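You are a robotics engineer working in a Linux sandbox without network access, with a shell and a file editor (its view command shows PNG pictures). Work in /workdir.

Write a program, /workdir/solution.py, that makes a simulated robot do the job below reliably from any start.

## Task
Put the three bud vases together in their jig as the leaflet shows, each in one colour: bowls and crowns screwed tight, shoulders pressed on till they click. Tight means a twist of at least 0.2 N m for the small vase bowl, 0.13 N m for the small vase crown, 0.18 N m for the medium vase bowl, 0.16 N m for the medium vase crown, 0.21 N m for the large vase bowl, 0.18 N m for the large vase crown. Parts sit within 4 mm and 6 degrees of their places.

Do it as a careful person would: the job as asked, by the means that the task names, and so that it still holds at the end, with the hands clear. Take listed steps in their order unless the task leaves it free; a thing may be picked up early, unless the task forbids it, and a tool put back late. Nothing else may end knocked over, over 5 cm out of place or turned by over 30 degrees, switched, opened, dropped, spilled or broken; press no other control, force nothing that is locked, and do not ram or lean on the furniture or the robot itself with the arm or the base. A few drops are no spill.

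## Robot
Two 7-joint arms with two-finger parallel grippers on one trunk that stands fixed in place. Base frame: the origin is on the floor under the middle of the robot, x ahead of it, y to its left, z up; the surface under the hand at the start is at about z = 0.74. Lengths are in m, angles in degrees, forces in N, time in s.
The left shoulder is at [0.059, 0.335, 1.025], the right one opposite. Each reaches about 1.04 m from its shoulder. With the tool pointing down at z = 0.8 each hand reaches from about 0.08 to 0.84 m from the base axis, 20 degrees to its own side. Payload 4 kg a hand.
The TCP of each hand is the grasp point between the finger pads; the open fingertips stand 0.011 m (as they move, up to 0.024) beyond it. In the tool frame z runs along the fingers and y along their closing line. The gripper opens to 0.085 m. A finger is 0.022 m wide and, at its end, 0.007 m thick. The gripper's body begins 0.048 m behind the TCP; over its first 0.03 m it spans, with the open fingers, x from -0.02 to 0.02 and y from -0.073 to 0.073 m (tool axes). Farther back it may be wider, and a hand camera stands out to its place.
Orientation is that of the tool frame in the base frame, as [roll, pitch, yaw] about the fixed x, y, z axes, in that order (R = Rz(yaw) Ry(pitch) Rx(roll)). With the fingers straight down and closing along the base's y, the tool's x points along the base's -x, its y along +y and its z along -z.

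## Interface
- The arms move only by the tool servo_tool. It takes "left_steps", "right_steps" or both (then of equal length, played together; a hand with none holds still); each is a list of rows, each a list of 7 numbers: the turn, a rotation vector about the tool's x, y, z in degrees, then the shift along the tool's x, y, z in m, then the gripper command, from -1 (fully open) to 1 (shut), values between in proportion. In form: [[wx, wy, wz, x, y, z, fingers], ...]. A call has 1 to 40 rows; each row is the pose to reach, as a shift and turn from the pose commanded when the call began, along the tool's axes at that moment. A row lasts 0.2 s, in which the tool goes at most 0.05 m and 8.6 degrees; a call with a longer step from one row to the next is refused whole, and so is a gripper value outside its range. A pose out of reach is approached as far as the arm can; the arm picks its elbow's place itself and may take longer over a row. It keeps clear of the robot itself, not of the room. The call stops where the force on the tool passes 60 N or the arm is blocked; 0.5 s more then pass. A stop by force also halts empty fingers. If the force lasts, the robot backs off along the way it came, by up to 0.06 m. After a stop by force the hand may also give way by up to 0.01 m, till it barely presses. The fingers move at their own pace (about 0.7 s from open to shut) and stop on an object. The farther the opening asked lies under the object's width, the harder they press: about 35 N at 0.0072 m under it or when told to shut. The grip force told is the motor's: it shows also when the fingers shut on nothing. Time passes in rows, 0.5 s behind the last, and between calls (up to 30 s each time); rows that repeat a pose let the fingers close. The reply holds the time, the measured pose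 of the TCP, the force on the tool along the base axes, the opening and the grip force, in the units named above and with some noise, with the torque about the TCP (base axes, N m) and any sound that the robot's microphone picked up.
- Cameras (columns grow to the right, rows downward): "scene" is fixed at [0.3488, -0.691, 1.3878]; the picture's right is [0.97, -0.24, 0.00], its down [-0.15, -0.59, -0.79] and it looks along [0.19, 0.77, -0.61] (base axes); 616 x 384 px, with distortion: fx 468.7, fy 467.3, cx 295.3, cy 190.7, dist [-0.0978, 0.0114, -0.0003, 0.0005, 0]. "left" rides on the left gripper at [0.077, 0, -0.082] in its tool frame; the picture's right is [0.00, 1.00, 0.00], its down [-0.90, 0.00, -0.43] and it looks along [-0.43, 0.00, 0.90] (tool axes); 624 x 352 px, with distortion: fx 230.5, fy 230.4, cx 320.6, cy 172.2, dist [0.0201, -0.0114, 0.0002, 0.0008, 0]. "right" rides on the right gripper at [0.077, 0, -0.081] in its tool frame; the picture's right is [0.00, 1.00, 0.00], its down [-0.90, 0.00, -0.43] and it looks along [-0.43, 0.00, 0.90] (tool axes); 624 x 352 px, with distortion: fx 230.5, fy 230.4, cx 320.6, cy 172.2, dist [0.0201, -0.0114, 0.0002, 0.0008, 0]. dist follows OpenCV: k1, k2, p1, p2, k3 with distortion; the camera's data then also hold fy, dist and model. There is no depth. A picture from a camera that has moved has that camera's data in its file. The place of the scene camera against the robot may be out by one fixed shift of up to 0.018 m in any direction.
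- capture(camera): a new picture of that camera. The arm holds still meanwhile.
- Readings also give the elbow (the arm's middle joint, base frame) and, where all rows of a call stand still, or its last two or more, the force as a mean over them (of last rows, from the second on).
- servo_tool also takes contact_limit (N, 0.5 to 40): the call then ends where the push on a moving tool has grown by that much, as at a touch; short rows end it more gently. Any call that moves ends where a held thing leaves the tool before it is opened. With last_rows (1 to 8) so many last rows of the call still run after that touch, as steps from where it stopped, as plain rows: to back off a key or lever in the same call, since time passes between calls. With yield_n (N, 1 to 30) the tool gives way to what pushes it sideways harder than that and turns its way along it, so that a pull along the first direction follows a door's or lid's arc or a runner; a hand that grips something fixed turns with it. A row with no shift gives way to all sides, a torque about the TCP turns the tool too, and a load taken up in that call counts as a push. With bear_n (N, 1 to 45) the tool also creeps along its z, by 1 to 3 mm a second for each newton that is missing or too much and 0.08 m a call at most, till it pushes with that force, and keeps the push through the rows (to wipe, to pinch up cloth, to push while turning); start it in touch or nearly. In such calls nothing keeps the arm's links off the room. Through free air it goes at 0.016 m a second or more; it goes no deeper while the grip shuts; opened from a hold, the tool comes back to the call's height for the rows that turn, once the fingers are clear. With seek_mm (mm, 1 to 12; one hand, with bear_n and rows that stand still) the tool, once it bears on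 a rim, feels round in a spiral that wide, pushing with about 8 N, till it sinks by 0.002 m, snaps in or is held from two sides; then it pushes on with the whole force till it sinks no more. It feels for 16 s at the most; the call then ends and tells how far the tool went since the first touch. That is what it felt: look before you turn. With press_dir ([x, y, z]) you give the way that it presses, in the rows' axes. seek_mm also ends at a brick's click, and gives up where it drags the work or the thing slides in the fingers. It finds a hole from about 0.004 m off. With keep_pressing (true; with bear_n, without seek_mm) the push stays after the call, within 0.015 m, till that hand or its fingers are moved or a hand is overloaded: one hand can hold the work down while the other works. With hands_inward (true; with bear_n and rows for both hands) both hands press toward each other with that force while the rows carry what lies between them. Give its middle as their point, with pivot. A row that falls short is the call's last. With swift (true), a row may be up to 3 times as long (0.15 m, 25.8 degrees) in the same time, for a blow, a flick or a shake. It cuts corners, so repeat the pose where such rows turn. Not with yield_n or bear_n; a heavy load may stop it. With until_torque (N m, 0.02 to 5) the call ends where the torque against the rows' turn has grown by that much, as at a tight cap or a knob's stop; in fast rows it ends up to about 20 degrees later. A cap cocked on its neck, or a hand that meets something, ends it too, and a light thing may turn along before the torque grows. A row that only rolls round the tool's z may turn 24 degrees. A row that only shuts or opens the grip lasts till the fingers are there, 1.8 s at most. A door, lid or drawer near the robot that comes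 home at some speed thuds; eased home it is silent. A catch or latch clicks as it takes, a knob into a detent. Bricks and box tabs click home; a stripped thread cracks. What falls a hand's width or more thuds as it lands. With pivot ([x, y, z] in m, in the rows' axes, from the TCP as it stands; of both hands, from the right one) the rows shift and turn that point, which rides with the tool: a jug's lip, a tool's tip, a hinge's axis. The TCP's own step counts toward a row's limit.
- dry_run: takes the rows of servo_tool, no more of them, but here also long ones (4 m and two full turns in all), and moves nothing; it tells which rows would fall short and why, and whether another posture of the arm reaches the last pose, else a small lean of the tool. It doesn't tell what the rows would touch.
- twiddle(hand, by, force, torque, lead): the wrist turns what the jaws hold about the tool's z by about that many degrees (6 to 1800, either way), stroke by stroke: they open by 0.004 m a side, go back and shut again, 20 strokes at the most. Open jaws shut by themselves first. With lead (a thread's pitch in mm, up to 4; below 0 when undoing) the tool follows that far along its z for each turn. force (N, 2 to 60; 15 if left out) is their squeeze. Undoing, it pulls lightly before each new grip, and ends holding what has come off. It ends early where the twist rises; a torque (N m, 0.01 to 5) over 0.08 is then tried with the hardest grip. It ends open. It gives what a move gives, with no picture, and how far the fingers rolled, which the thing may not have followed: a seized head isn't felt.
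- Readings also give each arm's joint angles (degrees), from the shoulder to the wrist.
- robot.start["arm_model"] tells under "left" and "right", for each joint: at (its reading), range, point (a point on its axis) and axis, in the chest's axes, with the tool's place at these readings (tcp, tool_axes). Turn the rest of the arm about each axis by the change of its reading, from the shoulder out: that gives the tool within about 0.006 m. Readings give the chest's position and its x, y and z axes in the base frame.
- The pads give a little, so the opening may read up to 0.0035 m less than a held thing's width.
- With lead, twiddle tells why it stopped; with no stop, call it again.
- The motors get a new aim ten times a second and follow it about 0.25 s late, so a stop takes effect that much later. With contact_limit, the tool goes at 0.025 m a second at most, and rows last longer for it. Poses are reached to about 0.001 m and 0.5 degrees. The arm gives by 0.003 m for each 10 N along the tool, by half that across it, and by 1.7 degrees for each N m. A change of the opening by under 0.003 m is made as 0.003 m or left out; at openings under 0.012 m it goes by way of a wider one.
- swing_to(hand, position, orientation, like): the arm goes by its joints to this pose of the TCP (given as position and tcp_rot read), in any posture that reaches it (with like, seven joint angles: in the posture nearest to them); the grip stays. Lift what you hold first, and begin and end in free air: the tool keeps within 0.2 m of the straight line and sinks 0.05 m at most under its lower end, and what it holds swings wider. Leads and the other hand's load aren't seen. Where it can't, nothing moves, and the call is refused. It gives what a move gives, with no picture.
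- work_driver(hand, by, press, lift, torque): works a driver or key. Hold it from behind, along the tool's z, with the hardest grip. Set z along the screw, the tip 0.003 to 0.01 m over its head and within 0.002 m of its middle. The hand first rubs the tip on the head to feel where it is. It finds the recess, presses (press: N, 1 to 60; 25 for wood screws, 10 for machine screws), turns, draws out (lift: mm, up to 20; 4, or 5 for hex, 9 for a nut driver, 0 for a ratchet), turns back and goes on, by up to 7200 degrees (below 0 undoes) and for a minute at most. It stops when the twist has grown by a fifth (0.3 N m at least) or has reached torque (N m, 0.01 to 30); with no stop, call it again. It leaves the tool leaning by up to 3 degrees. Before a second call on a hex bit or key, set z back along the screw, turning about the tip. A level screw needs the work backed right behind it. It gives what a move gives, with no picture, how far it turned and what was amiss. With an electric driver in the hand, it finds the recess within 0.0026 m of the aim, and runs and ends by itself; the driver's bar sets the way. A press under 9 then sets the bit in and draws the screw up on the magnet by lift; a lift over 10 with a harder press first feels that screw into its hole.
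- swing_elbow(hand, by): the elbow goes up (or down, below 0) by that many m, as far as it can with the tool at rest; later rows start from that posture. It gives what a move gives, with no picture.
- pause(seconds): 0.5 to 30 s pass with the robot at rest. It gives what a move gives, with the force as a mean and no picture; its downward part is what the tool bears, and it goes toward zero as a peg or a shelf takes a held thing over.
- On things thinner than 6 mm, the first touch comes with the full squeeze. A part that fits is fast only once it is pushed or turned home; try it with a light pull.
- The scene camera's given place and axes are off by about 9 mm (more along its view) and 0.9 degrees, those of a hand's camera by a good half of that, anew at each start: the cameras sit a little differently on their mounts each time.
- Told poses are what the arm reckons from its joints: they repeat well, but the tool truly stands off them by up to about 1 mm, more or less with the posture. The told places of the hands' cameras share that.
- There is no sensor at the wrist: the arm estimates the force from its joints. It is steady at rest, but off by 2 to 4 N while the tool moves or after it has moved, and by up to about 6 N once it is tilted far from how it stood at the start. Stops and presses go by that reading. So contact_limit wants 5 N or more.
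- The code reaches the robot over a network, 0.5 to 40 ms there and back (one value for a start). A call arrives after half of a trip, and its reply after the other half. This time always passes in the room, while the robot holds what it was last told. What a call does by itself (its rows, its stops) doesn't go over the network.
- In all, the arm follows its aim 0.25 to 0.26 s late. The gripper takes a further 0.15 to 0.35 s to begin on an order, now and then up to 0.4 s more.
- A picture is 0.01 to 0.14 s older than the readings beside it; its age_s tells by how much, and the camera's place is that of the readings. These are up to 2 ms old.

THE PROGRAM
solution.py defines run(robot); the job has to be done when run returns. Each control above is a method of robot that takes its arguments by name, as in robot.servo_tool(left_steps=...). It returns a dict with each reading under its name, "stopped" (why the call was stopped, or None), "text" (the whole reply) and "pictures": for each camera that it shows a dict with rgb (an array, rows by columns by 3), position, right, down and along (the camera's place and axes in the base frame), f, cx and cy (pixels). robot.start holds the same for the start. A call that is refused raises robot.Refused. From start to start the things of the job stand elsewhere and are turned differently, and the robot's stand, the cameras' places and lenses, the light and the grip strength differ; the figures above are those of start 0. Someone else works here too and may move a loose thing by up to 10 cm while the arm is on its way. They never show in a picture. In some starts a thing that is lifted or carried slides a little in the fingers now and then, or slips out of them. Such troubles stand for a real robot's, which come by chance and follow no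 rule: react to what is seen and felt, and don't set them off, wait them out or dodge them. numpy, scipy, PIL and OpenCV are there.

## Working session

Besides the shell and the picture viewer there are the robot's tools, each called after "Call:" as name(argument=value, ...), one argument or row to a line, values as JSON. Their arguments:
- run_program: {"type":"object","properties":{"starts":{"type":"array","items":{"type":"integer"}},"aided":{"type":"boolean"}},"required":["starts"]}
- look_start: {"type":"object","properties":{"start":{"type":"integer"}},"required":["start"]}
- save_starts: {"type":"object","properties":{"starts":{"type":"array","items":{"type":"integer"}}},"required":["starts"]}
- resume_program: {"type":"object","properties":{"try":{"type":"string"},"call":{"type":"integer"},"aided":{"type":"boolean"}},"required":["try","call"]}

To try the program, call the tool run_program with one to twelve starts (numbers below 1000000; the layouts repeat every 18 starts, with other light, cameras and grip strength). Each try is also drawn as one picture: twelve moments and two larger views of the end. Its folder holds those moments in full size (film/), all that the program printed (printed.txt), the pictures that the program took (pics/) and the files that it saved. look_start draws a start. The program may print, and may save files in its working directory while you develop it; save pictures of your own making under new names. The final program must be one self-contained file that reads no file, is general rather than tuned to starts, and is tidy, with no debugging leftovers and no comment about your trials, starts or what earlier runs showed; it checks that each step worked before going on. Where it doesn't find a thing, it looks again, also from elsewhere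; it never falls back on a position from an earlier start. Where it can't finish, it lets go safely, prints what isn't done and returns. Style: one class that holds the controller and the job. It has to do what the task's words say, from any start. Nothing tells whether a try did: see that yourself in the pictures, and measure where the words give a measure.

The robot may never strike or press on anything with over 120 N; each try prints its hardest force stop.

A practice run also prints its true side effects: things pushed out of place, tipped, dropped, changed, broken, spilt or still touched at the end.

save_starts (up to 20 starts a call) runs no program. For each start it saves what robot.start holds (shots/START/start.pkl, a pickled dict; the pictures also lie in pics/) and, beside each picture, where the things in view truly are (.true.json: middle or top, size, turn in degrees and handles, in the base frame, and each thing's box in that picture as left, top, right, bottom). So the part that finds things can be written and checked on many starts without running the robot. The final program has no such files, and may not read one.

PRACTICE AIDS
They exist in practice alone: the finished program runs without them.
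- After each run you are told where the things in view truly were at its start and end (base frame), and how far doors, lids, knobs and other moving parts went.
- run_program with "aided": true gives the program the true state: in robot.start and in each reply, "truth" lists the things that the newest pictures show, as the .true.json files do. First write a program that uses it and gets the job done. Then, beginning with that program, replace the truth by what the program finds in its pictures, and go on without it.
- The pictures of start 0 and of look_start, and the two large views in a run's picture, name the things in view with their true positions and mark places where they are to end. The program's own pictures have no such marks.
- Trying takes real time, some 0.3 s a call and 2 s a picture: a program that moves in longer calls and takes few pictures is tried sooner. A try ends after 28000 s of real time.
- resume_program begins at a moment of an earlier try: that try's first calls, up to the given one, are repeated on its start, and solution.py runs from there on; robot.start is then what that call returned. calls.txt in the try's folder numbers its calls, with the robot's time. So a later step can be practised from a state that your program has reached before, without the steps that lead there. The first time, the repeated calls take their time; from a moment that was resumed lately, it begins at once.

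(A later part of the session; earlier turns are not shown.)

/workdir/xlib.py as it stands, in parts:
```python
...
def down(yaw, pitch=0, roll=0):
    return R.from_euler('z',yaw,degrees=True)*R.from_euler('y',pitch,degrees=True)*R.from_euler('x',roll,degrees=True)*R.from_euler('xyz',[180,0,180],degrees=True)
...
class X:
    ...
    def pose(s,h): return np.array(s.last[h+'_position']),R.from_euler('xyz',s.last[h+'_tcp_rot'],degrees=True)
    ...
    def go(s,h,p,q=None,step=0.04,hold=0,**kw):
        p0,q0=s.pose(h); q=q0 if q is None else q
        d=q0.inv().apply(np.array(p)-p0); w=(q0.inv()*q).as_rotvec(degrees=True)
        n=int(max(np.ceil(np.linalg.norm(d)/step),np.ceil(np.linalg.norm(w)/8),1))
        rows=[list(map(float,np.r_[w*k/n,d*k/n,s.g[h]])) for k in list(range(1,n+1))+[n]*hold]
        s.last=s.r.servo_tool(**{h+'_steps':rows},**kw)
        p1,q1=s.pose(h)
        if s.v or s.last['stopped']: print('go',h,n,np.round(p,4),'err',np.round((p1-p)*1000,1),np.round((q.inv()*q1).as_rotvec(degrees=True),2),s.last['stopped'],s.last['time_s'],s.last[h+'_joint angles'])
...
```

View /workdir/v/a.png

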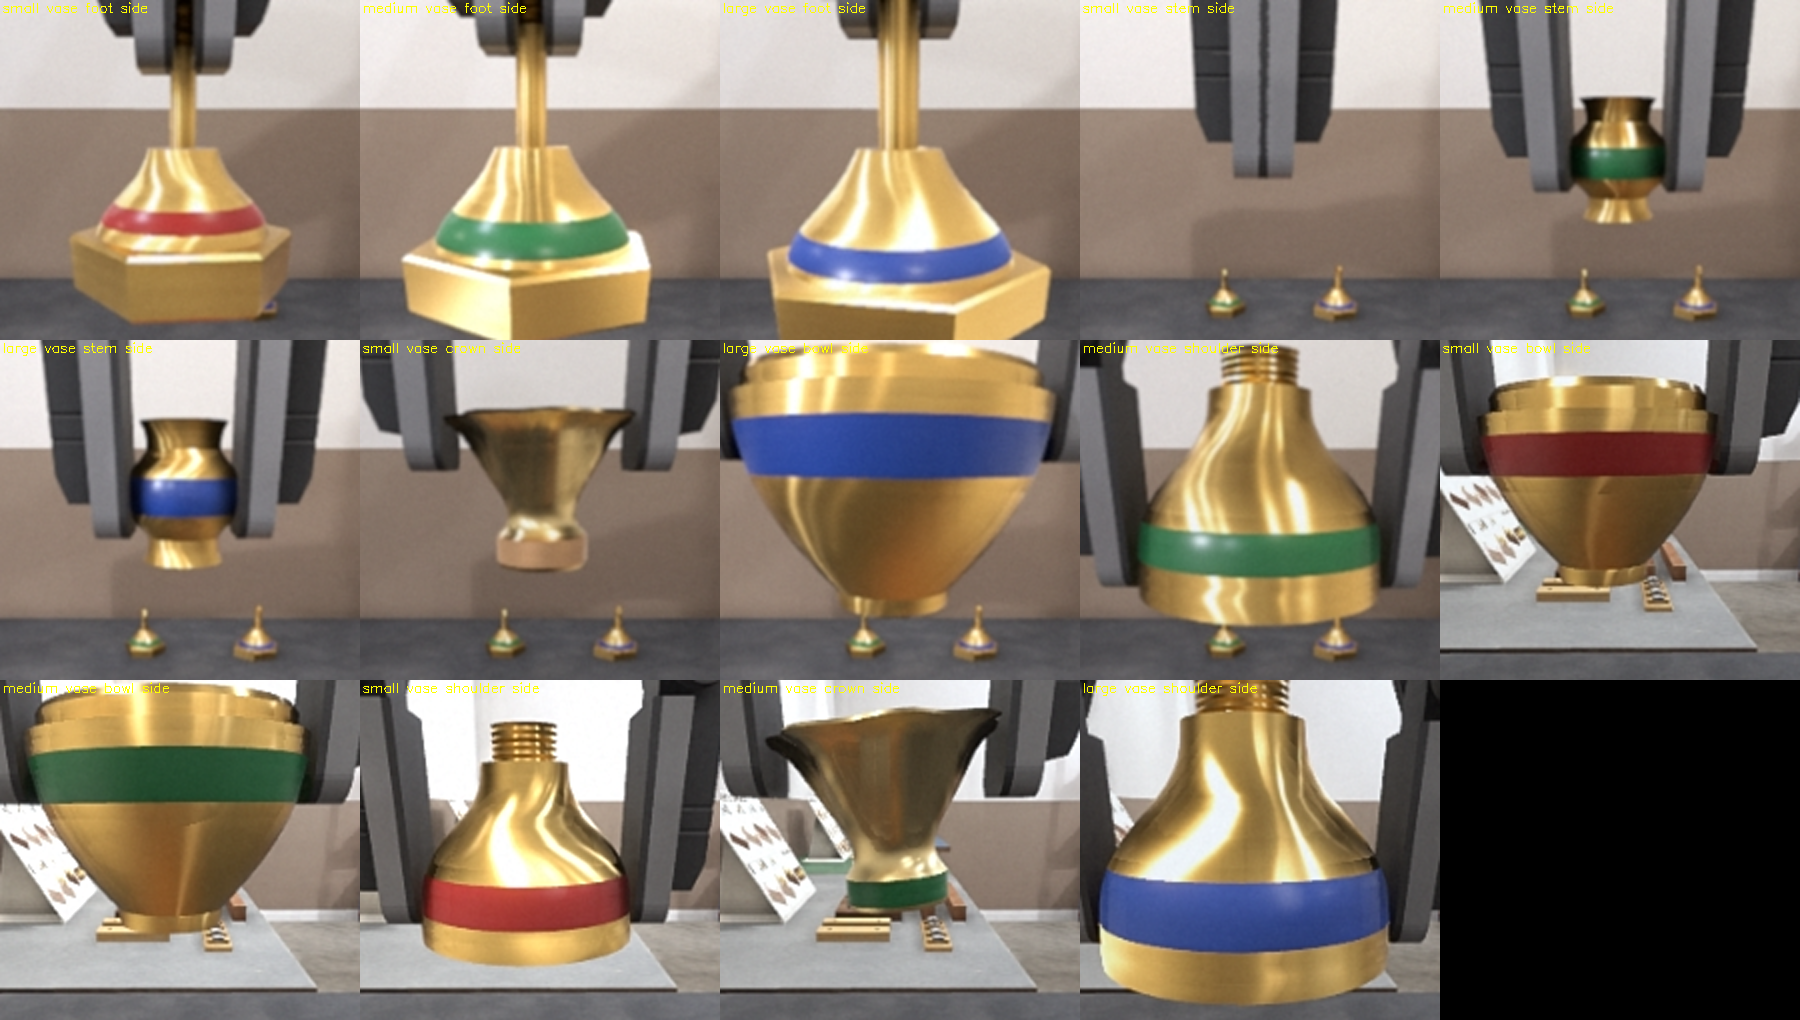

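View /workdir/v/b.png

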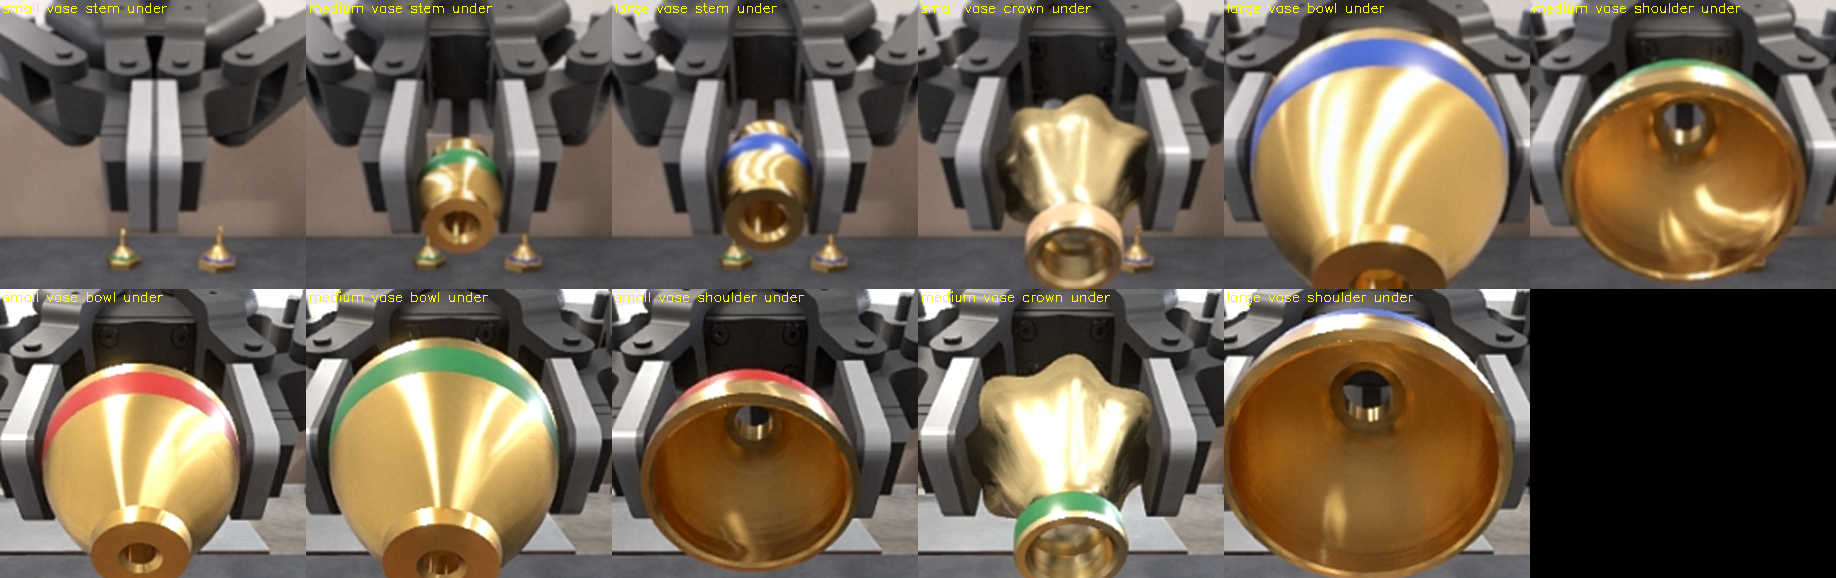

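```bash
cd /workdir
python3 -c "
import pickle,cv2,numpy as np
from scipy.spatial.transform import Rotation as R
np.set_printoptions(precision=4,suppress=True)
S=pickle.load(open('runs/004_start0/shots.pkl','rb'))
for s in S[:22:2]:
    h=s['hand'];p=s['pictures'][h]; Rm=R.from_euler('xyz',s[h+'_tcp_rot'],degrees=True).as_matrix()
    print(h,Rm.T@(p['position']-s[h+'_position']),Rm.T@p['along'],Rm.T@p['right'],s[h+'_joint angles'])
L=[cv2.resize(s['pictures'][s['hand']]['rgb'][...,::-1],None,fx=.75,fy=.75,interpolation=cv2.INTER_AREA) for s in S[10:22]]
cv2.imwrite('v/a.png',np.vstack([np.hstack(L[i:i+4]) for i in range(0,12,4)]))
L=[s['pictures'][s['hand']]['rgb'][110:330,190:450,::-1] for s in S if s['tag'].endswith('own')]
cv2.imwrite('v/b.png',np.vstack([np.hstack(L[i:i+7]) for i in range(0,14,7)]))
"
```

```text
left [ 0.0773  0.0002 -0.0816] [-0.429   0.0001  0.9034] [-0.0016  1.     -0.0009] [8.3, 37.8, -27.9, 85.8, 19.1, 61.2, 139.6]
left [ 0.0772 -0.0001 -0.0813] [-0.4295 -0.0009  0.903 ] [-0.0017  1.      0.0004] [2.3, 45.3, -42.7, 88.1, 34.0, 59.8, 171.5]
left [ 0.0771 -0.0003 -0.0814] [-0.4291 -0.0012  0.9033] [-0.0011  1.      0.0007] [-3.7, 87.1, -117.1, 87.4, 87.9, 117.3, 175.2]
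left [ 0.0771 -0.0008 -0.0815] [-0.429  -0.0017  0.9034] [-0.0004  1.      0.0016] [-4.0, 87.2, -117.0, 88.5, 87.9, 117.0, 175.5]
left [ 0.0768  0.0005 -0.0813] [-0.4303  0.0008  0.9027] [-0.0006  1.     -0.0012] [-14.8, 60.5, -83.4, 90.5, 60.5, 84.2, 17.6]
left [ 0.0774  0.0004 -0.0817] [-0.4284 -0.0001  0.9035] [-0.002   1.     -0.0008] [58.3, 40.9, 61.3, 82.3, -36.0, 77.9, -175.2]
right [ 0.0771 -0.     -0.0819] [-0.4292 -0.0003  0.9032] [-0.0003  1.      0.0001] [30.2, 73.3, -48.6, 29.8, 34.2, 95.6, 128.1]
right [ 0.0768 -0.0001 -0.0816] [-0.4291 -0.0013  0.9032] [-0.0004  1.      0.0013] [30.6, 51.6, -31.3, 59.5, 24.8, 74.6, 31.8]
right [ 0.0768 -0.0001 -0.0817] [-0.4324 -0.0002  0.9016] [-0.0004  1.     -0.    ] [41.6, 48.7, -11.3, 59.7, 8.9, 72.3, -51.7]
right [ 0.0764  0.0003 -0.0819] [-0.4323 -0.0001  0.9017] [0.0001 1.     0.0001] [43.8, 52.6, -7.3, 58.6, 6.2, 69.1, -95.7]
right [ 0.0769 -0.0001 -0.0822] [-0.4314 -0.0022  0.9021] [-0.0016  1.      0.0018] [34.0, 47.5, -27.8, 54.4, 20.3, 82.0, -11.7]
```

View /workdir/v/a.png

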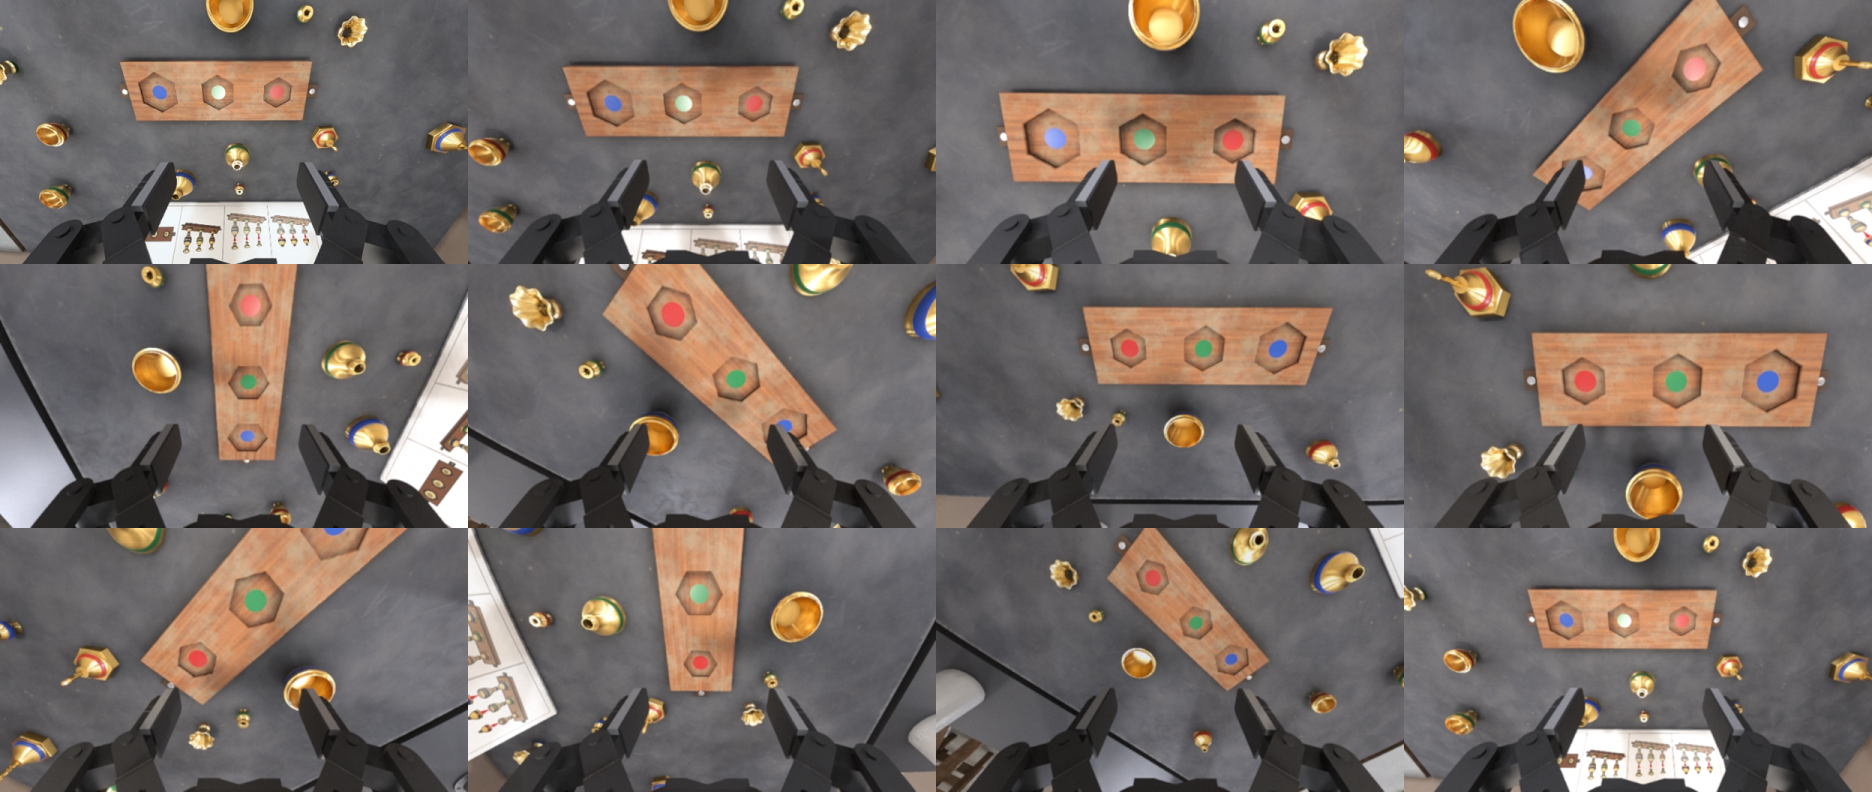

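View /workdir/v/b.png

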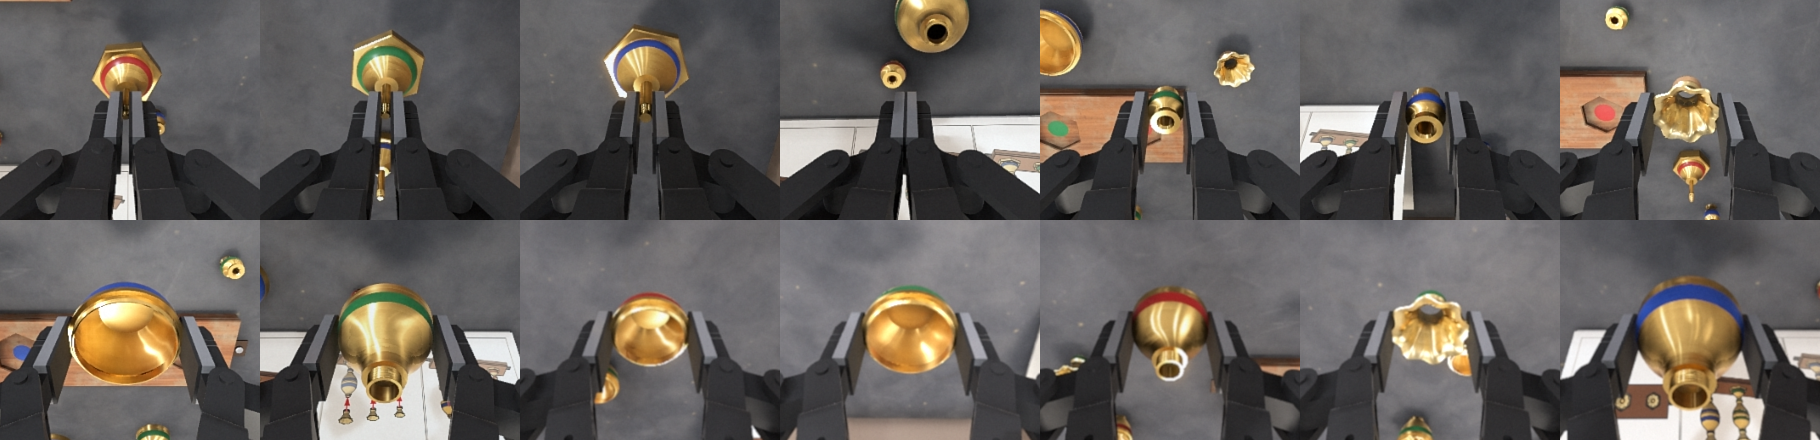

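```bash
cd /workdir && cat > solution.py <<'E'
import sys; sys.path.insert(0,'/workdir')
from xlib import *
np.set_printoptions(precision=2,suppress=True)
def run(robot):
    x=X(robot,False); h='right'
    def pr(tag,p,q):
        p1,q1=x.pose(h); print(tag,x.last['time_s'],(p1-p)*1000,(q1*q.inv()).as_rotvec(degrees=True),x.last[h+'_force'])
    def cam():
        c=robot.capture(camera=h)['pictures'][h]; p1,q1=x.pose(h)
        print('   cam',q1.inv().apply(c['position']-p1)*1000,q1.inv().apply(c['along'])*57.3,q1.inv().apply(c['right'])*57.3)
    for p,q in (([0.5,-0.05,0.9],down(-10)),([0.5,-0.05,0.9],down(-180))):
        x.go(h,p,q); pr('go',p,q)
        for k in range(3): cam(); x.last=robot.pause(seconds=0.5); pr('pause',p,q)
        for k in range(3): x.last=robot.servo_tool(right_steps=[[0,0,0,0,0,0,-1]]*2); pr('zero',p,q)
        for k in range(6): x.last=robot.servo_tool(right_steps=[[0,0,0,0,0,0.004*(-1)**k,-1]]); pr('updown',p,q)
        for k in range(4): x.last=robot.servo_tool(right_steps=[[0,0,0,0.0003,0,0,-1]]); pr('x.3',p,q)
        for k in range(2): x.last=robot.servo_tool(right_steps=[[0,0,0,0,0,0.001*j*(-1)**k,-1] for j in range(1,11)]+[[0,0,0,0,0,0.01*(-1)**k,-1]]*3); pr('slow',p,q)
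E
```

```text
(no output)
```

Call:
run_program(
  starts=[0],
)

```text
start 0: the program ran to its end; ended at 46 s after 44 calls; force stops 0; side effects: none; picture: runs/005_start0/film.png
truly, at the start (base frame, m): small vase foot middle [0.601, 0.28, 0.768], turned -175.0 degrees; small vase stem middle [0.731, 0.115, 0.75], turned -30.0 degrees; medium vase foot middle [0.451, 0.522, 0.771], turned 143.0 degrees; medium vase stem middle [0.401, 0.209, 0.751], turned -35.0 degrees; large vase foot middle [0.605, 0.516, 0.774], turned 167.0 degrees; large vase stem middle [0.699, 0.312, 0.753], turned -122.0 degrees; small vase bowl middle [0.584, -0.223, 0.757], turned -63.0 degrees; small vase shoulder middle [0.328, -0.147, 0.759], turned 110.0 degrees; small vase crown middle [0.424, 0.275, 0.754], turned -124.0 degrees; medium vase bowl middle [0.736, -0.286, 0.759], turned -36.0 degrees; medium vase shoulder middle [0.644, 0.111, 0.762], turned -32.0 degrees; medium vase crown middle [0.47, -0.264, 0.755], turned 97.0 degrees; large vase bowl middle [0.394, 0.105, 0.761], turned -100.0 degrees; large vase shoulder middle [0.714, -0.013, 0.764], turned 160.0 degrees; large vase crown middle [0.85, 0.382, 0.757], turned -146.0 degrees
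truly, at the end (base frame, m): small vase foot middle [0.601, 0.28, 0.768], turned -175.0 degrees; small vase stem middle [0.731, 0.115, 0.75], turned -30.0 degrees; medium vase foot middle [0.451, 0.522, 0.771], turned 143.0 degrees; medium vase stem middle [0.401, 0.209, 0.751], turned -35.0 degrees; large vase foot middle [0.605, 0.516, 0.774], turned 167.0 degrees; large vase stem middle [0.699, 0.312, 0.753], turned -122.0 degrees; small vase bowl middle [0.584, -0.223, 0.757], turned -63.0 degrees; small vase shoulder middle [0.328, -0.147, 0.759], turned 110.0 degrees; small vase crown middle [0.424, 0.275, 0.754], turned -124.0 degrees; medium vase bowl middle [0.736, -0.286, 0.759], turned -36.0 degrees; medium vase shoulder middle [0.644, 0.111, 0.762], turned -32.0 degrees; medium vase crown middle [0.47, -0.264, 0.755], turned 97.0 degrees; large vase bowl middle [0.394, 0.105, 0.761], turned -100.0 degrees; large vase shoulder middle [0.714, -0.013, 0.764], turned 160.0 degrees; large vase crown middle [0.85, 0.382, 0.757], turned -146.0 degrees; leaflet middle [0.876, 0.08, 0.873], turned -90.0 degrees
1.77] [-24.54  -0.05  51.77] [-0.1  57.3   0.01]
pause 4.9 [-0.7  0.6  0.2] [ 0.12  0.08 -0.  ] [1.0, -1.2, -0.8]
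zero 5.9 [-0.7  0.6  0.2] [ 0.12  0.08 -0.  ] [1.1, -1.2, -0.8]
zero 6.8 [-0.7  0.6  0.2] [ 0.12  0.08 -0.  ] [1.0, -1.2, -0.8]
zero 7.8 [-0.7  0.6  0.2] [ 0.12  0.08 -0.  ] [1.0, -1.1, -0.8]
updown 8.5 [-0.2  0.7 -3.5] [ 0.12  0.08 -0.1 ] [0.5, -0.8, -1.3]
updown 9.2 [-0.4  0.7  0.6] [ 0.12  0.08 -0.  ] [0.8, -1.9, -1.4]
updown 10.0 [-0.5 -0.3 -4.2] [ 0.13  0.18 -0.1 ] [1.0, -0.6, -0.9]
updown 10.7 [-0.3  0.6  0.8] [ 0.12  0.08 -0.  ] [0.5, -0.9, -2.0]
updown 11.4 [-0.3  0.4 -4. ] [ 0.13  0.18 -0.1 ] [0.7, -2.2, -0.7]
updown 12.2 [-0.3  0.   0. ] [ 0.12  0.08 -0.  ] [0.2, -0.4, -1.8]
x.3 12.9 [-0.2  0.  -0.1] [ 0.12  0.08 -0.  ] [0.2, -0.5, -1.8]
x.3 13.7 [-0.3  0.  -0.2] [ 0.12  0.08 -0.  ] [0.3, -0.5, -1.8]
x.3 14.4 [-1.5  0.4 -0.1] [ 0.12  0.08 -0.  ] [0.9, -0.4, -1.8]
x.3 15.1 [-1.4  0.3 -0.1] [ 0.12  0.08 -0.  ] [0.9, -0.3, -1.8]
slow 18.3 [-1.1  0.4 -9.9] [ 0.12  0.08 -0.  ] [0.6, -1.1, -1.1]
slow 21.4 [-1.4  0.6  0.1] [ 0.12  0.08 -0.  ] [0.1, -1.6, -1.6]
go 26.4 [-0.1  0.5  0.4] [-0.2  0.1 -0.2] [0.9, -1.7, -2.1]
   cam [ 76.76   0.12 -81.83] [-24.73  -0.03  51.69] [-0.08 57.3  -0.01]
pause 27.4 [ 0.1 -0.3 -0.2] [-0.3  0.1 -0.1] [0.3, -0.9, -2.1]
   cam [ 76.66  -0.31 -81.94] [-24.75  -0.06  51.68] [-0.03 57.3   0.06]
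pause 28.5 [ 0.1 -0.3 -0.1] [-0.3  0.1 -0.1] [0.3, -0.9, -2.1]
   cam [ 76.66  -0.31 -81.94] [-24.75  -0.06  51.68] [-0.03 57.3   0.06]
pause 29.5 [ 0.1 -0.3 -0.1] [-0.3  0.1 -0.1] [0.4, -0.9, -2.1]
zero 30.5 [ 0.1 -0.3 -0.1] [-0.3  0.1 -0.1] [0.3, -0.9, -2.1]
zero 31.4 [ 0.1 -0.3 -0.1] [-0.3  0.1 -0.1] [0.3, -0.9, -2.1]
zero 32.4 [ 0.1 -0.2 -0.1] [-0.3  0.1 -0.1] [0.4, -0.9, -2.1]
updown 33.1 [ 0.1 -0.2 -4.2] [-0.3  0.2 -0.1] [0.2, -1.0, -1.4]
updown 33.8 [-0.1 -0.4 -0.1] [-0.3  0.1 -0.1] [0.0, -0.9, -0.3]
updown 34.6 [-0.3 -0.3 -4.1] [-0.3  0.2 -0.1] [1.1, -1.5, -1.0]
updown 35.3 [ 0.  -0.5  0. ] [-0.3  0.1 -0.1] [0.6, -1.0, -1.3]
updown 36.0 [ 0.3 -0.2 -4. ] [-0.3  0.2 -0.1] [1.1, 0.5, -0.3]
updown 36.8 [ 0.1 -0.3 -0.1] [-0.3  0.1 -0.1] [0.7, -1.5, -2.6]
x.3 37.5 [ 0.1 -0.4 -0.1] [-0.3  0.1 -0.1] [0.7, -1.6, -2.6]
x.3 38.2 [ 0.  -0.4 -0.2] [-0.3  0.1 -0.1] [0.7, -1.6, -2.6]
x.3 39.0 [ 0.7 -0.6 -0.2] [-0.3  0.1 -0.1] [0.4, -0.5, -2.0]
x.3 39.7 [ 0.8  0.  -0.2] [-0.3  0.2  0. ] [0.7, -0.5, -1.9]
slow 42.9 [  1.4  -0.1 -10.2] [-0.3  0.1 -0.1] [1.0, -0.7, -1.1]
slow 46.0 [ 1.4 -0.3  0.1] [-0.3  0.1 -0.1] [1.3, -1.8, -1.5]
```

```bash
cd /workdir && cat runs/005_start0/printed.txt
```

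```text
go 1.8 [-0.4  0.5 -0.8] [-0.06  0.21 -0.1 ] [1.6, -2.2, -1.2]
   cam [ 77.53   0.12 -81.63] [-24.58  -0.02  51.77] [-0.05 57.3  -0.01]
pause 2.8 [-0.6  0.6  0.3] [ 0.12  0.08 -0.  ] [1.1, -1.2, -0.8]
   cam [ 76.98  -0.   -81.77] [-24.55  -0.05  51.77] [-0.1 57.3  0. ]
pause 3.9 [-0.7  0.6  0.2] [ 0.12  0.08 -0.  ] [1.0, -1.2, -0.8]
   cam [ 76.89   0.01 -81.77] [-24.54  -0.05  51.77] [-0.1  57.3   0.01]
pause 4.9 [-0.7  0.6  0.2] [ 0.12  0.08 -0.  ] [1.0, -1.2, -0.8]
zero 5.9 [-0.7  0.6  0.2] [ 0.12  0.08 -0.  ] [1.1, -1.2, -0.8]
zero 6.8 [-0.7  0.6  0.2] [ 0.12  0.08 -0.  ] [1.0, -1.2, -0.8]
zero 7.8 [-0.7  0.6  0.2] [ 0.12  0.08 -0.  ] [1.0, -1.1, -0.8]
updown 8.5 [-0.2  0.7 -3.5] [ 0.12  0.08 -0.1 ] [0.5, -0.8, -1.3]
updown 9.2 [-0.4  0.7  0.6] [ 0.12  0.08 -0.  ] [0.8, -1.9, -1.4]
updown 10.0 [-0.5 -0.3 -4.2] [ 0.13  0.18 -0.1 ] [1.0, -0.6, -0.9]
updown 10.7 [-0.3  0.6  0.8] [ 0.12  0.08 -0.  ] [0.5, -0.9, -2.0]
updown 11.4 [-0.3  0.4 -4. ] [ 0.13  0.18 -0.1 ] [0.7, -2.2, -0.7]
updown 12.2 [-0.3  0.   0. ] [ 0.12  0.08 -0.  ] [0.2, -0.4, -1.8]
x.3 12.9 [-0.2  0.  -0.1] [ 0.12  0.08 -0.  ] [0.2, -0.5, -1.8]
x.3 13.7 [-0.3  0.  -0.2] [ 0.12  0.08 -0.  ] [0.3, -0.5, -1.8]
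x.3 14.4 [-1.5  0.4 -0.1] [ 0.12  0.08 -0.  ] [0.9, -0.4, -1.8]
x.3 15.1 [-1.4  0.3 -0.1] [ 0.12  0.08 -0.  ] [0.9, -0.3, -1.8]
slow 18.3 [-1.1  0.4 -9.9] [ 0.12  0.08 -0.  ] [0.6, -1.1, -1.1]
slow 21.4 [-1.4  0.6  0.1] [ 0.12  0.08 -0.  ] [0.1, -1.6, -1.6]
go 26.4 [-0.1  0.5  0.4] [-0.2  0.1 -0.2] [0.9, -1.7, -2.1]
   cam [ 76.76   0.12 -81.83] [-24.73  -0.03  51.69] [-0.08 57.3  -0.01]
pause 27.4 [ 0.1 -0.3 -0.2] [-0.3  0.1 -0.1] [0.3, -0.9, -2.1]
   cam [ 76.66  -0.31 -81.94] [-24.75  -0.06  51.68] [-0.03 57.3   0.06]
pause 28.5 [ 0.1 -0.3 -0.1] [-0.3  0.1 -0.1] [0.3, -0.9, -2.1]
   cam [ 76.66  -0.31 -81.94] [-24.75  -0.06  51.68] [-0.03 57.3   0.06]
pause 29.5 [ 0.1 -0.3 -0.1] [-0.3  0.1 -0.1] [0.4, -0.9, -2.1]
zero 30.5 [ 0.1 -0.3 -0.1] [-0.3  0.1 -0.1] [0.3, -0.9, -2.1]
zero 31.4 [ 0.1 -0.3 -0.1] [-0.3  0.1 -0.1] [0.3, -0.9, -2.1]
zero 32.4 [ 0.1 -0.2 -0.1] [-0.3  0.1 -0.1] [0.4, -0.9, -2.1]
updown 33.1 [ 0.1 -0.2 -4.2] [-0.3  0.2 -0.1] [0.2, -1.0, -1.4]
updown 33.8 [-0.1 -0.4 -0.1] [-0.3  0.1 -0.1] [0.0, -0.9, -0.3]
updown 34.6 [-0.3 -0.3 -4.1] [-0.3  0.2 -0.1] [1.1, -1.5, -1.0]
updown 35.3 [ 0.  -0.5  0. ] [-0.3  0.1 -0.1] [0.6, -1.0, -1.3]
updown 36.0 [ 0.3 -0.2 -4. ] [-0.3  0.2 -0.1] [1.1, 0.5, -0.3]
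updown 36.8 [ 0.1 -0.3 -0.1] [-0.3  0.1 -0.1] [0.7, -1.5, -2.6]
x.3 37.5 [ 0.1 -0.4 -0.1] [-0.3  0.1 -0.1] [0.7, -1.6, -2.6]
x.3 38.2 [ 0.  -0.4 -0.2] [-0.3  0.1 -0.1] [0.7, -1.6, -2.6]
x.3 39.0 [ 0.7 -0.6 -0.2] [-0.3  0.1 -0.1] [0.4, -0.5, -2.0]
x.3 39.7 [ 0.8  0.  -0.2] [-0.3  0.2  0. ] [0.7, -0.5, -1.9]
slow 42.9 [  1.4  -0.1 -10.2] [-0.3  0.1 -0.1] [1.0, -0.7, -1.1]
slow 46.0 [ 1.4 -0.3  0.1] [-0.3  0.1 -0.1] [1.3, -1.8, -1.5]
```

```bash
cd /workdir && cat > vlib.py <<'E'
import numpy as np, cv2, pickle
from scipy.spatial.transform import Rotation as R
from scipy.optimize import least_squares
np.set_printoptions(precision=3,suppress=True,linewidth=160)
def campose(p,m=np.zeros(6)):
    A=np.array([p['right'],p['down'],p['along']]).T
    U,_,V=np.linalg.svd(A); A=U@V
    return p['position']+A@m[:3], A@R.from_rotvec(m[3:6]).as_matrix()
def proj(p,P,m=np.zeros(6),fs=1.0):
    C,A=campose(p,m); X=(np.asarray(P)-C)@A; x=X[...,0]/X[...,2]; y=X[...,1]/X[...,2]
    k1,k2,p1,p2,k3=p['dist']; r=x*x+y*y; g=1+r*(k1+r*(k2+r*k3))
    return np.stack([p['cx']+fs*p['f']*(x*g+2*p1*x*y+p2*(r+2*x*x)),p['cy']+fs*p['fy']*(y*g+p1*(r+2*y*y)+2*p2*x*y)],-1)
def sample(im,uv):
    return cv2.remap(im,uv[...,0].astype(np.float32),uv[...,1].astype(np.float32),cv2.INTER_LINEAR,borderMode=cv2.BORDER_REPLICATE)
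def edges(im,uv,n,reach):
    t=np.arange(-reach-1,reach+1.01,0.25); pr=sample(im,uv[:,None]+n[:,None]*t[None,:,None])
    g=pr[:,8:]-pr[:,:-8]; g=np.linalg.norm(g,axis=2) if g.ndim==3 else -g
    t=t[4:-4]; k=g.argmax(1); pk=g.max(1)
    w=np.clip(g-0.6*pk[:,None],0,None)*(abs(t[None]-t[k][:,None])<1.6)
    return (w*t).sum(1)/(w.sum(1)+1e-9),pk
def ortho(p,x0,x1,y0,y1,z,res,m=np.zeros(6)):
    X,Y=np.meshgrid(np.arange(x1,x0,-res),np.arange(y1,y0,-res),indexing='ij')
    return sample(p['rgb'],proj(p,np.stack([X,Y,X*0+z],-1),m))
E
cat > cal1.py <<'E'
from vlib import *
S=[s for s in pickle.load(open('runs/004_start0/shots.pkl','rb')) if s['tag']=='cal']
a=np.linspace(0,2*np.pi,40,endpoint=False); circ=np.c_[np.cos(a),np.sin(a),0*a]
out={}
for h in ('right','left'):
    V=[s['pictures'][h] for s in S if s['hand']==h]
    x=np.r_[np.zeros(6),0.506,0.205,0.506,0.110,0.506,0.025,0.748,0.0105,1.0]
    # init by blobs
    obs=[]
    for p in V:
        im=p['rgb'].astype(np.float32); 
        for k in range(3):
            c=proj(p,np.r_[x[6+2*k:8+2*k],x[12]]); r=np.linalg.norm(proj(p,np.r_[x[6+2*k:8+2*k],x[12]]+circ*0.0105)-c,axis=1).mean()
            m=[(im[...,0]>1.6*im[...,1])&(im[...,2]>0.9*im[...,1]),im[...,1]>im[...,0]+8,im[...,2]>im[...,0]+35][k]
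            n,l,st,ce=cv2.connectedComponentsWithStats(m.astype(np.uint8))
            d=np.linalg.norm(ce-c,axis=1)+1e3*(abs(st[:,4]/(np.pi*r*r)-1)>0.3)
            if d.min()<25: obs.append((p,k,ce[d.argmin()]))
    f=lambda x: np.r_[np.concatenate([proj(p,np.r_[x[6+2*k:8+2*k],x[12]],x[:6])-c for p,k,c in obs]),(x[13]-.0105)*1e3,(x[14]-1)*1e3]
    x=least_squares(f,x,loss='soft_l1',x_scale=1e-3).x; print(h,len(obs),x[:3]*1e3,np.degrees(x[3:6]),x[6:13]*1e3,f(x).std())
    for freef in (0,1):
      for it in range(3):
        E=[]
        for p,k,_ in obs:
            P=np.r_[x[6+2*k:8+2*k],x[12]]; uv=proj(p,P+circ*x[13],x[:6],x[14]); t=np.roll(uv,-1,0)-np.roll(uv,1,0); n=np.c_[t[:,1],-t[:,0]]; n/=np.linalg.norm(n,axis=1)[:,None]
            d,pk=edges(p['rgb'].astype(np.float32),uv,n,3); E.append((p,k,uv+n*d[:,None],n))
        g=lambda x: np.r_[np.concatenate([((proj(p,np.r_[x[6+2*k:8+2*k],x[12]]+circ*x[13],x[:6],x[14])-e)*n).sum(1) for p,k,e,n in E]),(x[14]-1)*1e5*(1-freef)]
        x=least_squares(g,x,loss='soft_l1',f_scale=0.5,x_scale=1e-3).x
      print(h,x[:3]*1e3,np.degrees(x[3:6]),x[6:]*1e3,g(x).std())
      if not freef:
        out[h]=x.copy(); r=g(x)[:-1].reshape(len(E),-1)
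        print(np.array([np.linalg.lstsq(n,ri,rcond=None)[0] for ri,(p,k,e,n) in zip(r,E)]).T.round(1))
pickle.dump(out,open('cal0.pkl','wb'))
p=S[11]['pictures']['right']
ims=[ortho(S[i]['pictures']['right'],0.44,0.57,-0.06,0.29,0.754,0.0002,out['right'][:6]) for i in (12,17)]
cv2.imwrite('v/a.png',np.vstack(ims)[...,::-1])
E
python3 cal1.py
```

```text
right 4 [ 0.124 -4.28  -9.737] [-0.913  0.167  0.092] [512.19  181.796 512.441  77.949 506.     25.    743.953] 4.657039446910348e-08
right [ -35.979  155.033 -296.735] [ -0.195  18.716 -44.084] [ 461.693  163.903  532.253  102.027  494.49    21.891 1082.44   148.654 1000.   ] 0.5191513196987269
[[ 0.  -0.   0.1 -0.2]
 [-0.   0.1  0.  -0.1]]
right [  29.188  282.152 -511.166] [  4.255 -11.205  15.711] [ 527.494  168.6    502.451   82.064  541.283   -9.189 1348.128  183.093  952.098] 2.0051361577172315
left 4 [ 1.264 -1.097 -2.023] [-0.094  0.421  0.141] [511.294 180.211 511.027  80.116 506.     25.    747.084] 3.5182708469746656e-08
left [  79.707 -403.671  591.248] [-20.151 -15.925  43.612] [ 579.028  157.733  471.259   69.599  388.987   25.572    7.866   18.813 1000.   ] 1.2010924323534906
[[-0.   0.1  0.  -0.3]
 [ 0.  -0.2  0.1  0.1]]
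left [  18.946 -926.322 2017.471] [-13.108 -29.457  56.956] [  559.653   130.299   475.736    86.443  9638.745 -9113.639 -1338.322    12.857   492.73 ] 0.9079006330713019
```

View /workdir/v/a.png

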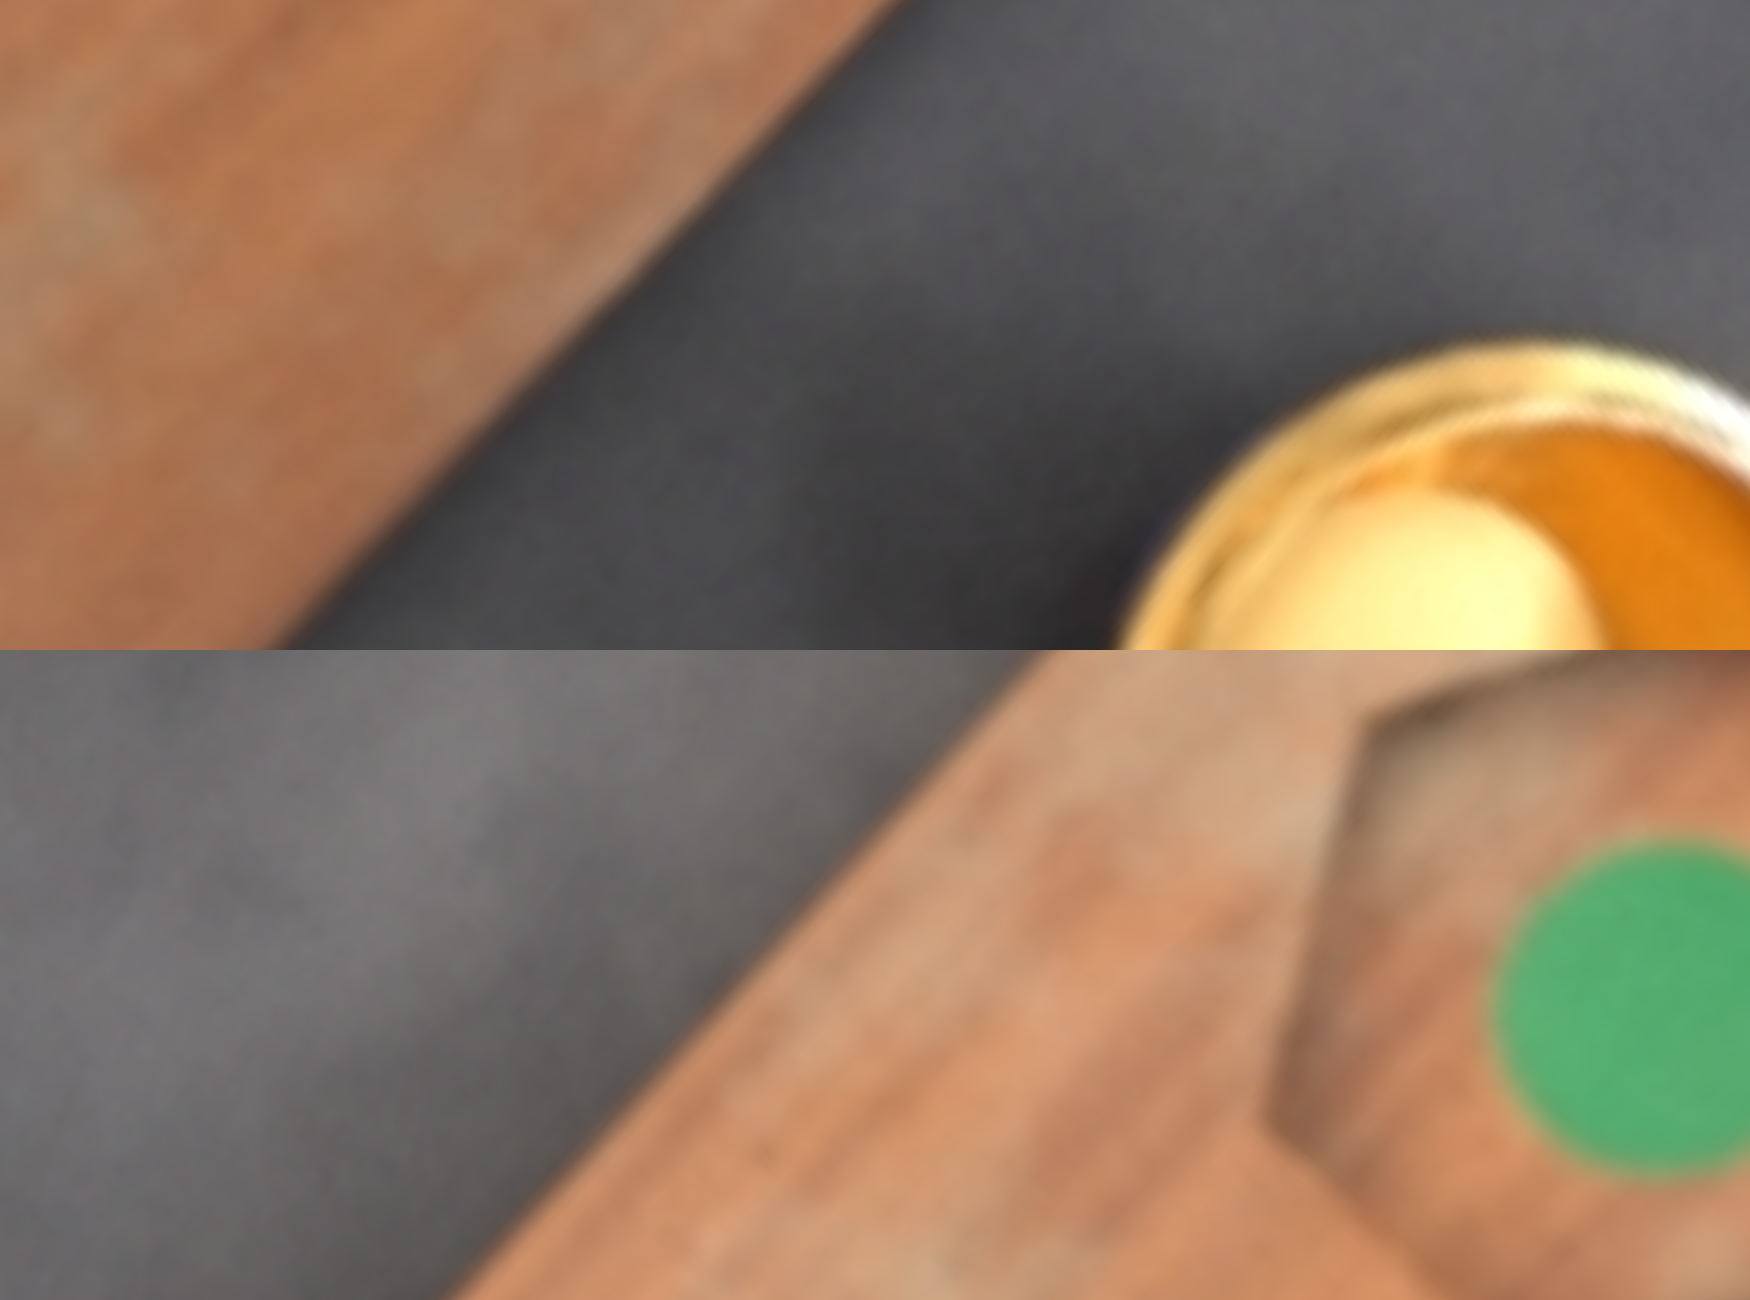

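```bash
cd /workdir && sed -i 's/0.506,0.205,0.506,0.110,0.506,0.025,0.748,0.0105,1.0/0.511,0.18,0.511,0.08,0.511,-0.015,0.746,0.0115,1.0/; s/circ\*0.0105/circ*0.0115/; s/(x\[13\]-.0105)/(x[13]-.0115)/; s/>0.3)/>0.35)/; s/0.44,0.57,-0.06,0.29,0.754,0.0002/0.45,0.57,-0.10,0.26,0.754,0.00025/' cal1.py && python3 cal1.py
```

```text
right 27 [ 0.745  0.322 -7.044] [-0.232 -0.038 -0.132] [511.832 179.577 511.753  79.5   511.673 -20.291 750.845] 0.15647769357540744
right [ 0.358  0.33  -7.149] [-0.207  0.059 -0.211] [ 511.819  179.464  511.822   79.774  511.847  -19.989  751.457   11.795 1000.   ] 0.2710649912848326
[[ 0.  -0.1 -0.1  0.1 -0.1 -0.2  0.   0.1  0.2  0.1 -0.   0.  -0.1 -0.1 -0.1  0.2  0.1 -0.1 -0.2 -0.4  0.3  0.4  0.1  0.1 -0.   0.3  0. ]
 [-0.   0.   0.1 -0.  -0.2 -0.1  0.1 -0.1  0.1  0.1  0.   0.   0.  -0.   0.   0.1  0.1  0.1 -0.2 -0.  -0.1  0.1 -0.1 -0.1 -0.2 -0.1  0.1]]
right [ 0.343  0.143 -6.745] [-0.251  0.065 -0.222] [511.832 179.599 511.857  79.701 511.903 -20.295 751.244  11.82  996.764] 0.27214629151134784
left 25 [ 1.922 -0.745 -3.778] [-0.195  0.359 -0.101] [511.064 180.179 511.124  79.917 511.17  -20.028 749.2  ] 0.19538234524474588
left [ 2.143 -0.719 -4.062] [-0.181  0.322 -0.184] [ 511.049  180.217  511.233   80.218  511.374  -19.76   749.916   11.914 1000.   ] 0.2145250763735522
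[[ 0.1 -0.1 -0.2 -0.   0.1  0.  -0.1  0.1 -0.  -0.1 -0.1 -0.2 -0.1  0.2  0.1  0.1 -0.1 -0.  -0.   0.1  0.1 -0.1  0.1  0.1  0.2]
 [-0.2 -0.1 -0.1 -0.  -0.1  0.1 -0.2  0.1  0.  -0.2 -0.2  0.2  0.1  0.1  0.   0.1  0.   0.   0.1 -0.  -0.  -0.1 -0.   0.   0.1]]
left [ 2.083 -0.673 -4.237] [-0.17   0.341 -0.208] [ 511.021  180.204  511.246   80.236  511.433  -19.679  749.956   11.908 1000.982] 0.20968353189638997
```

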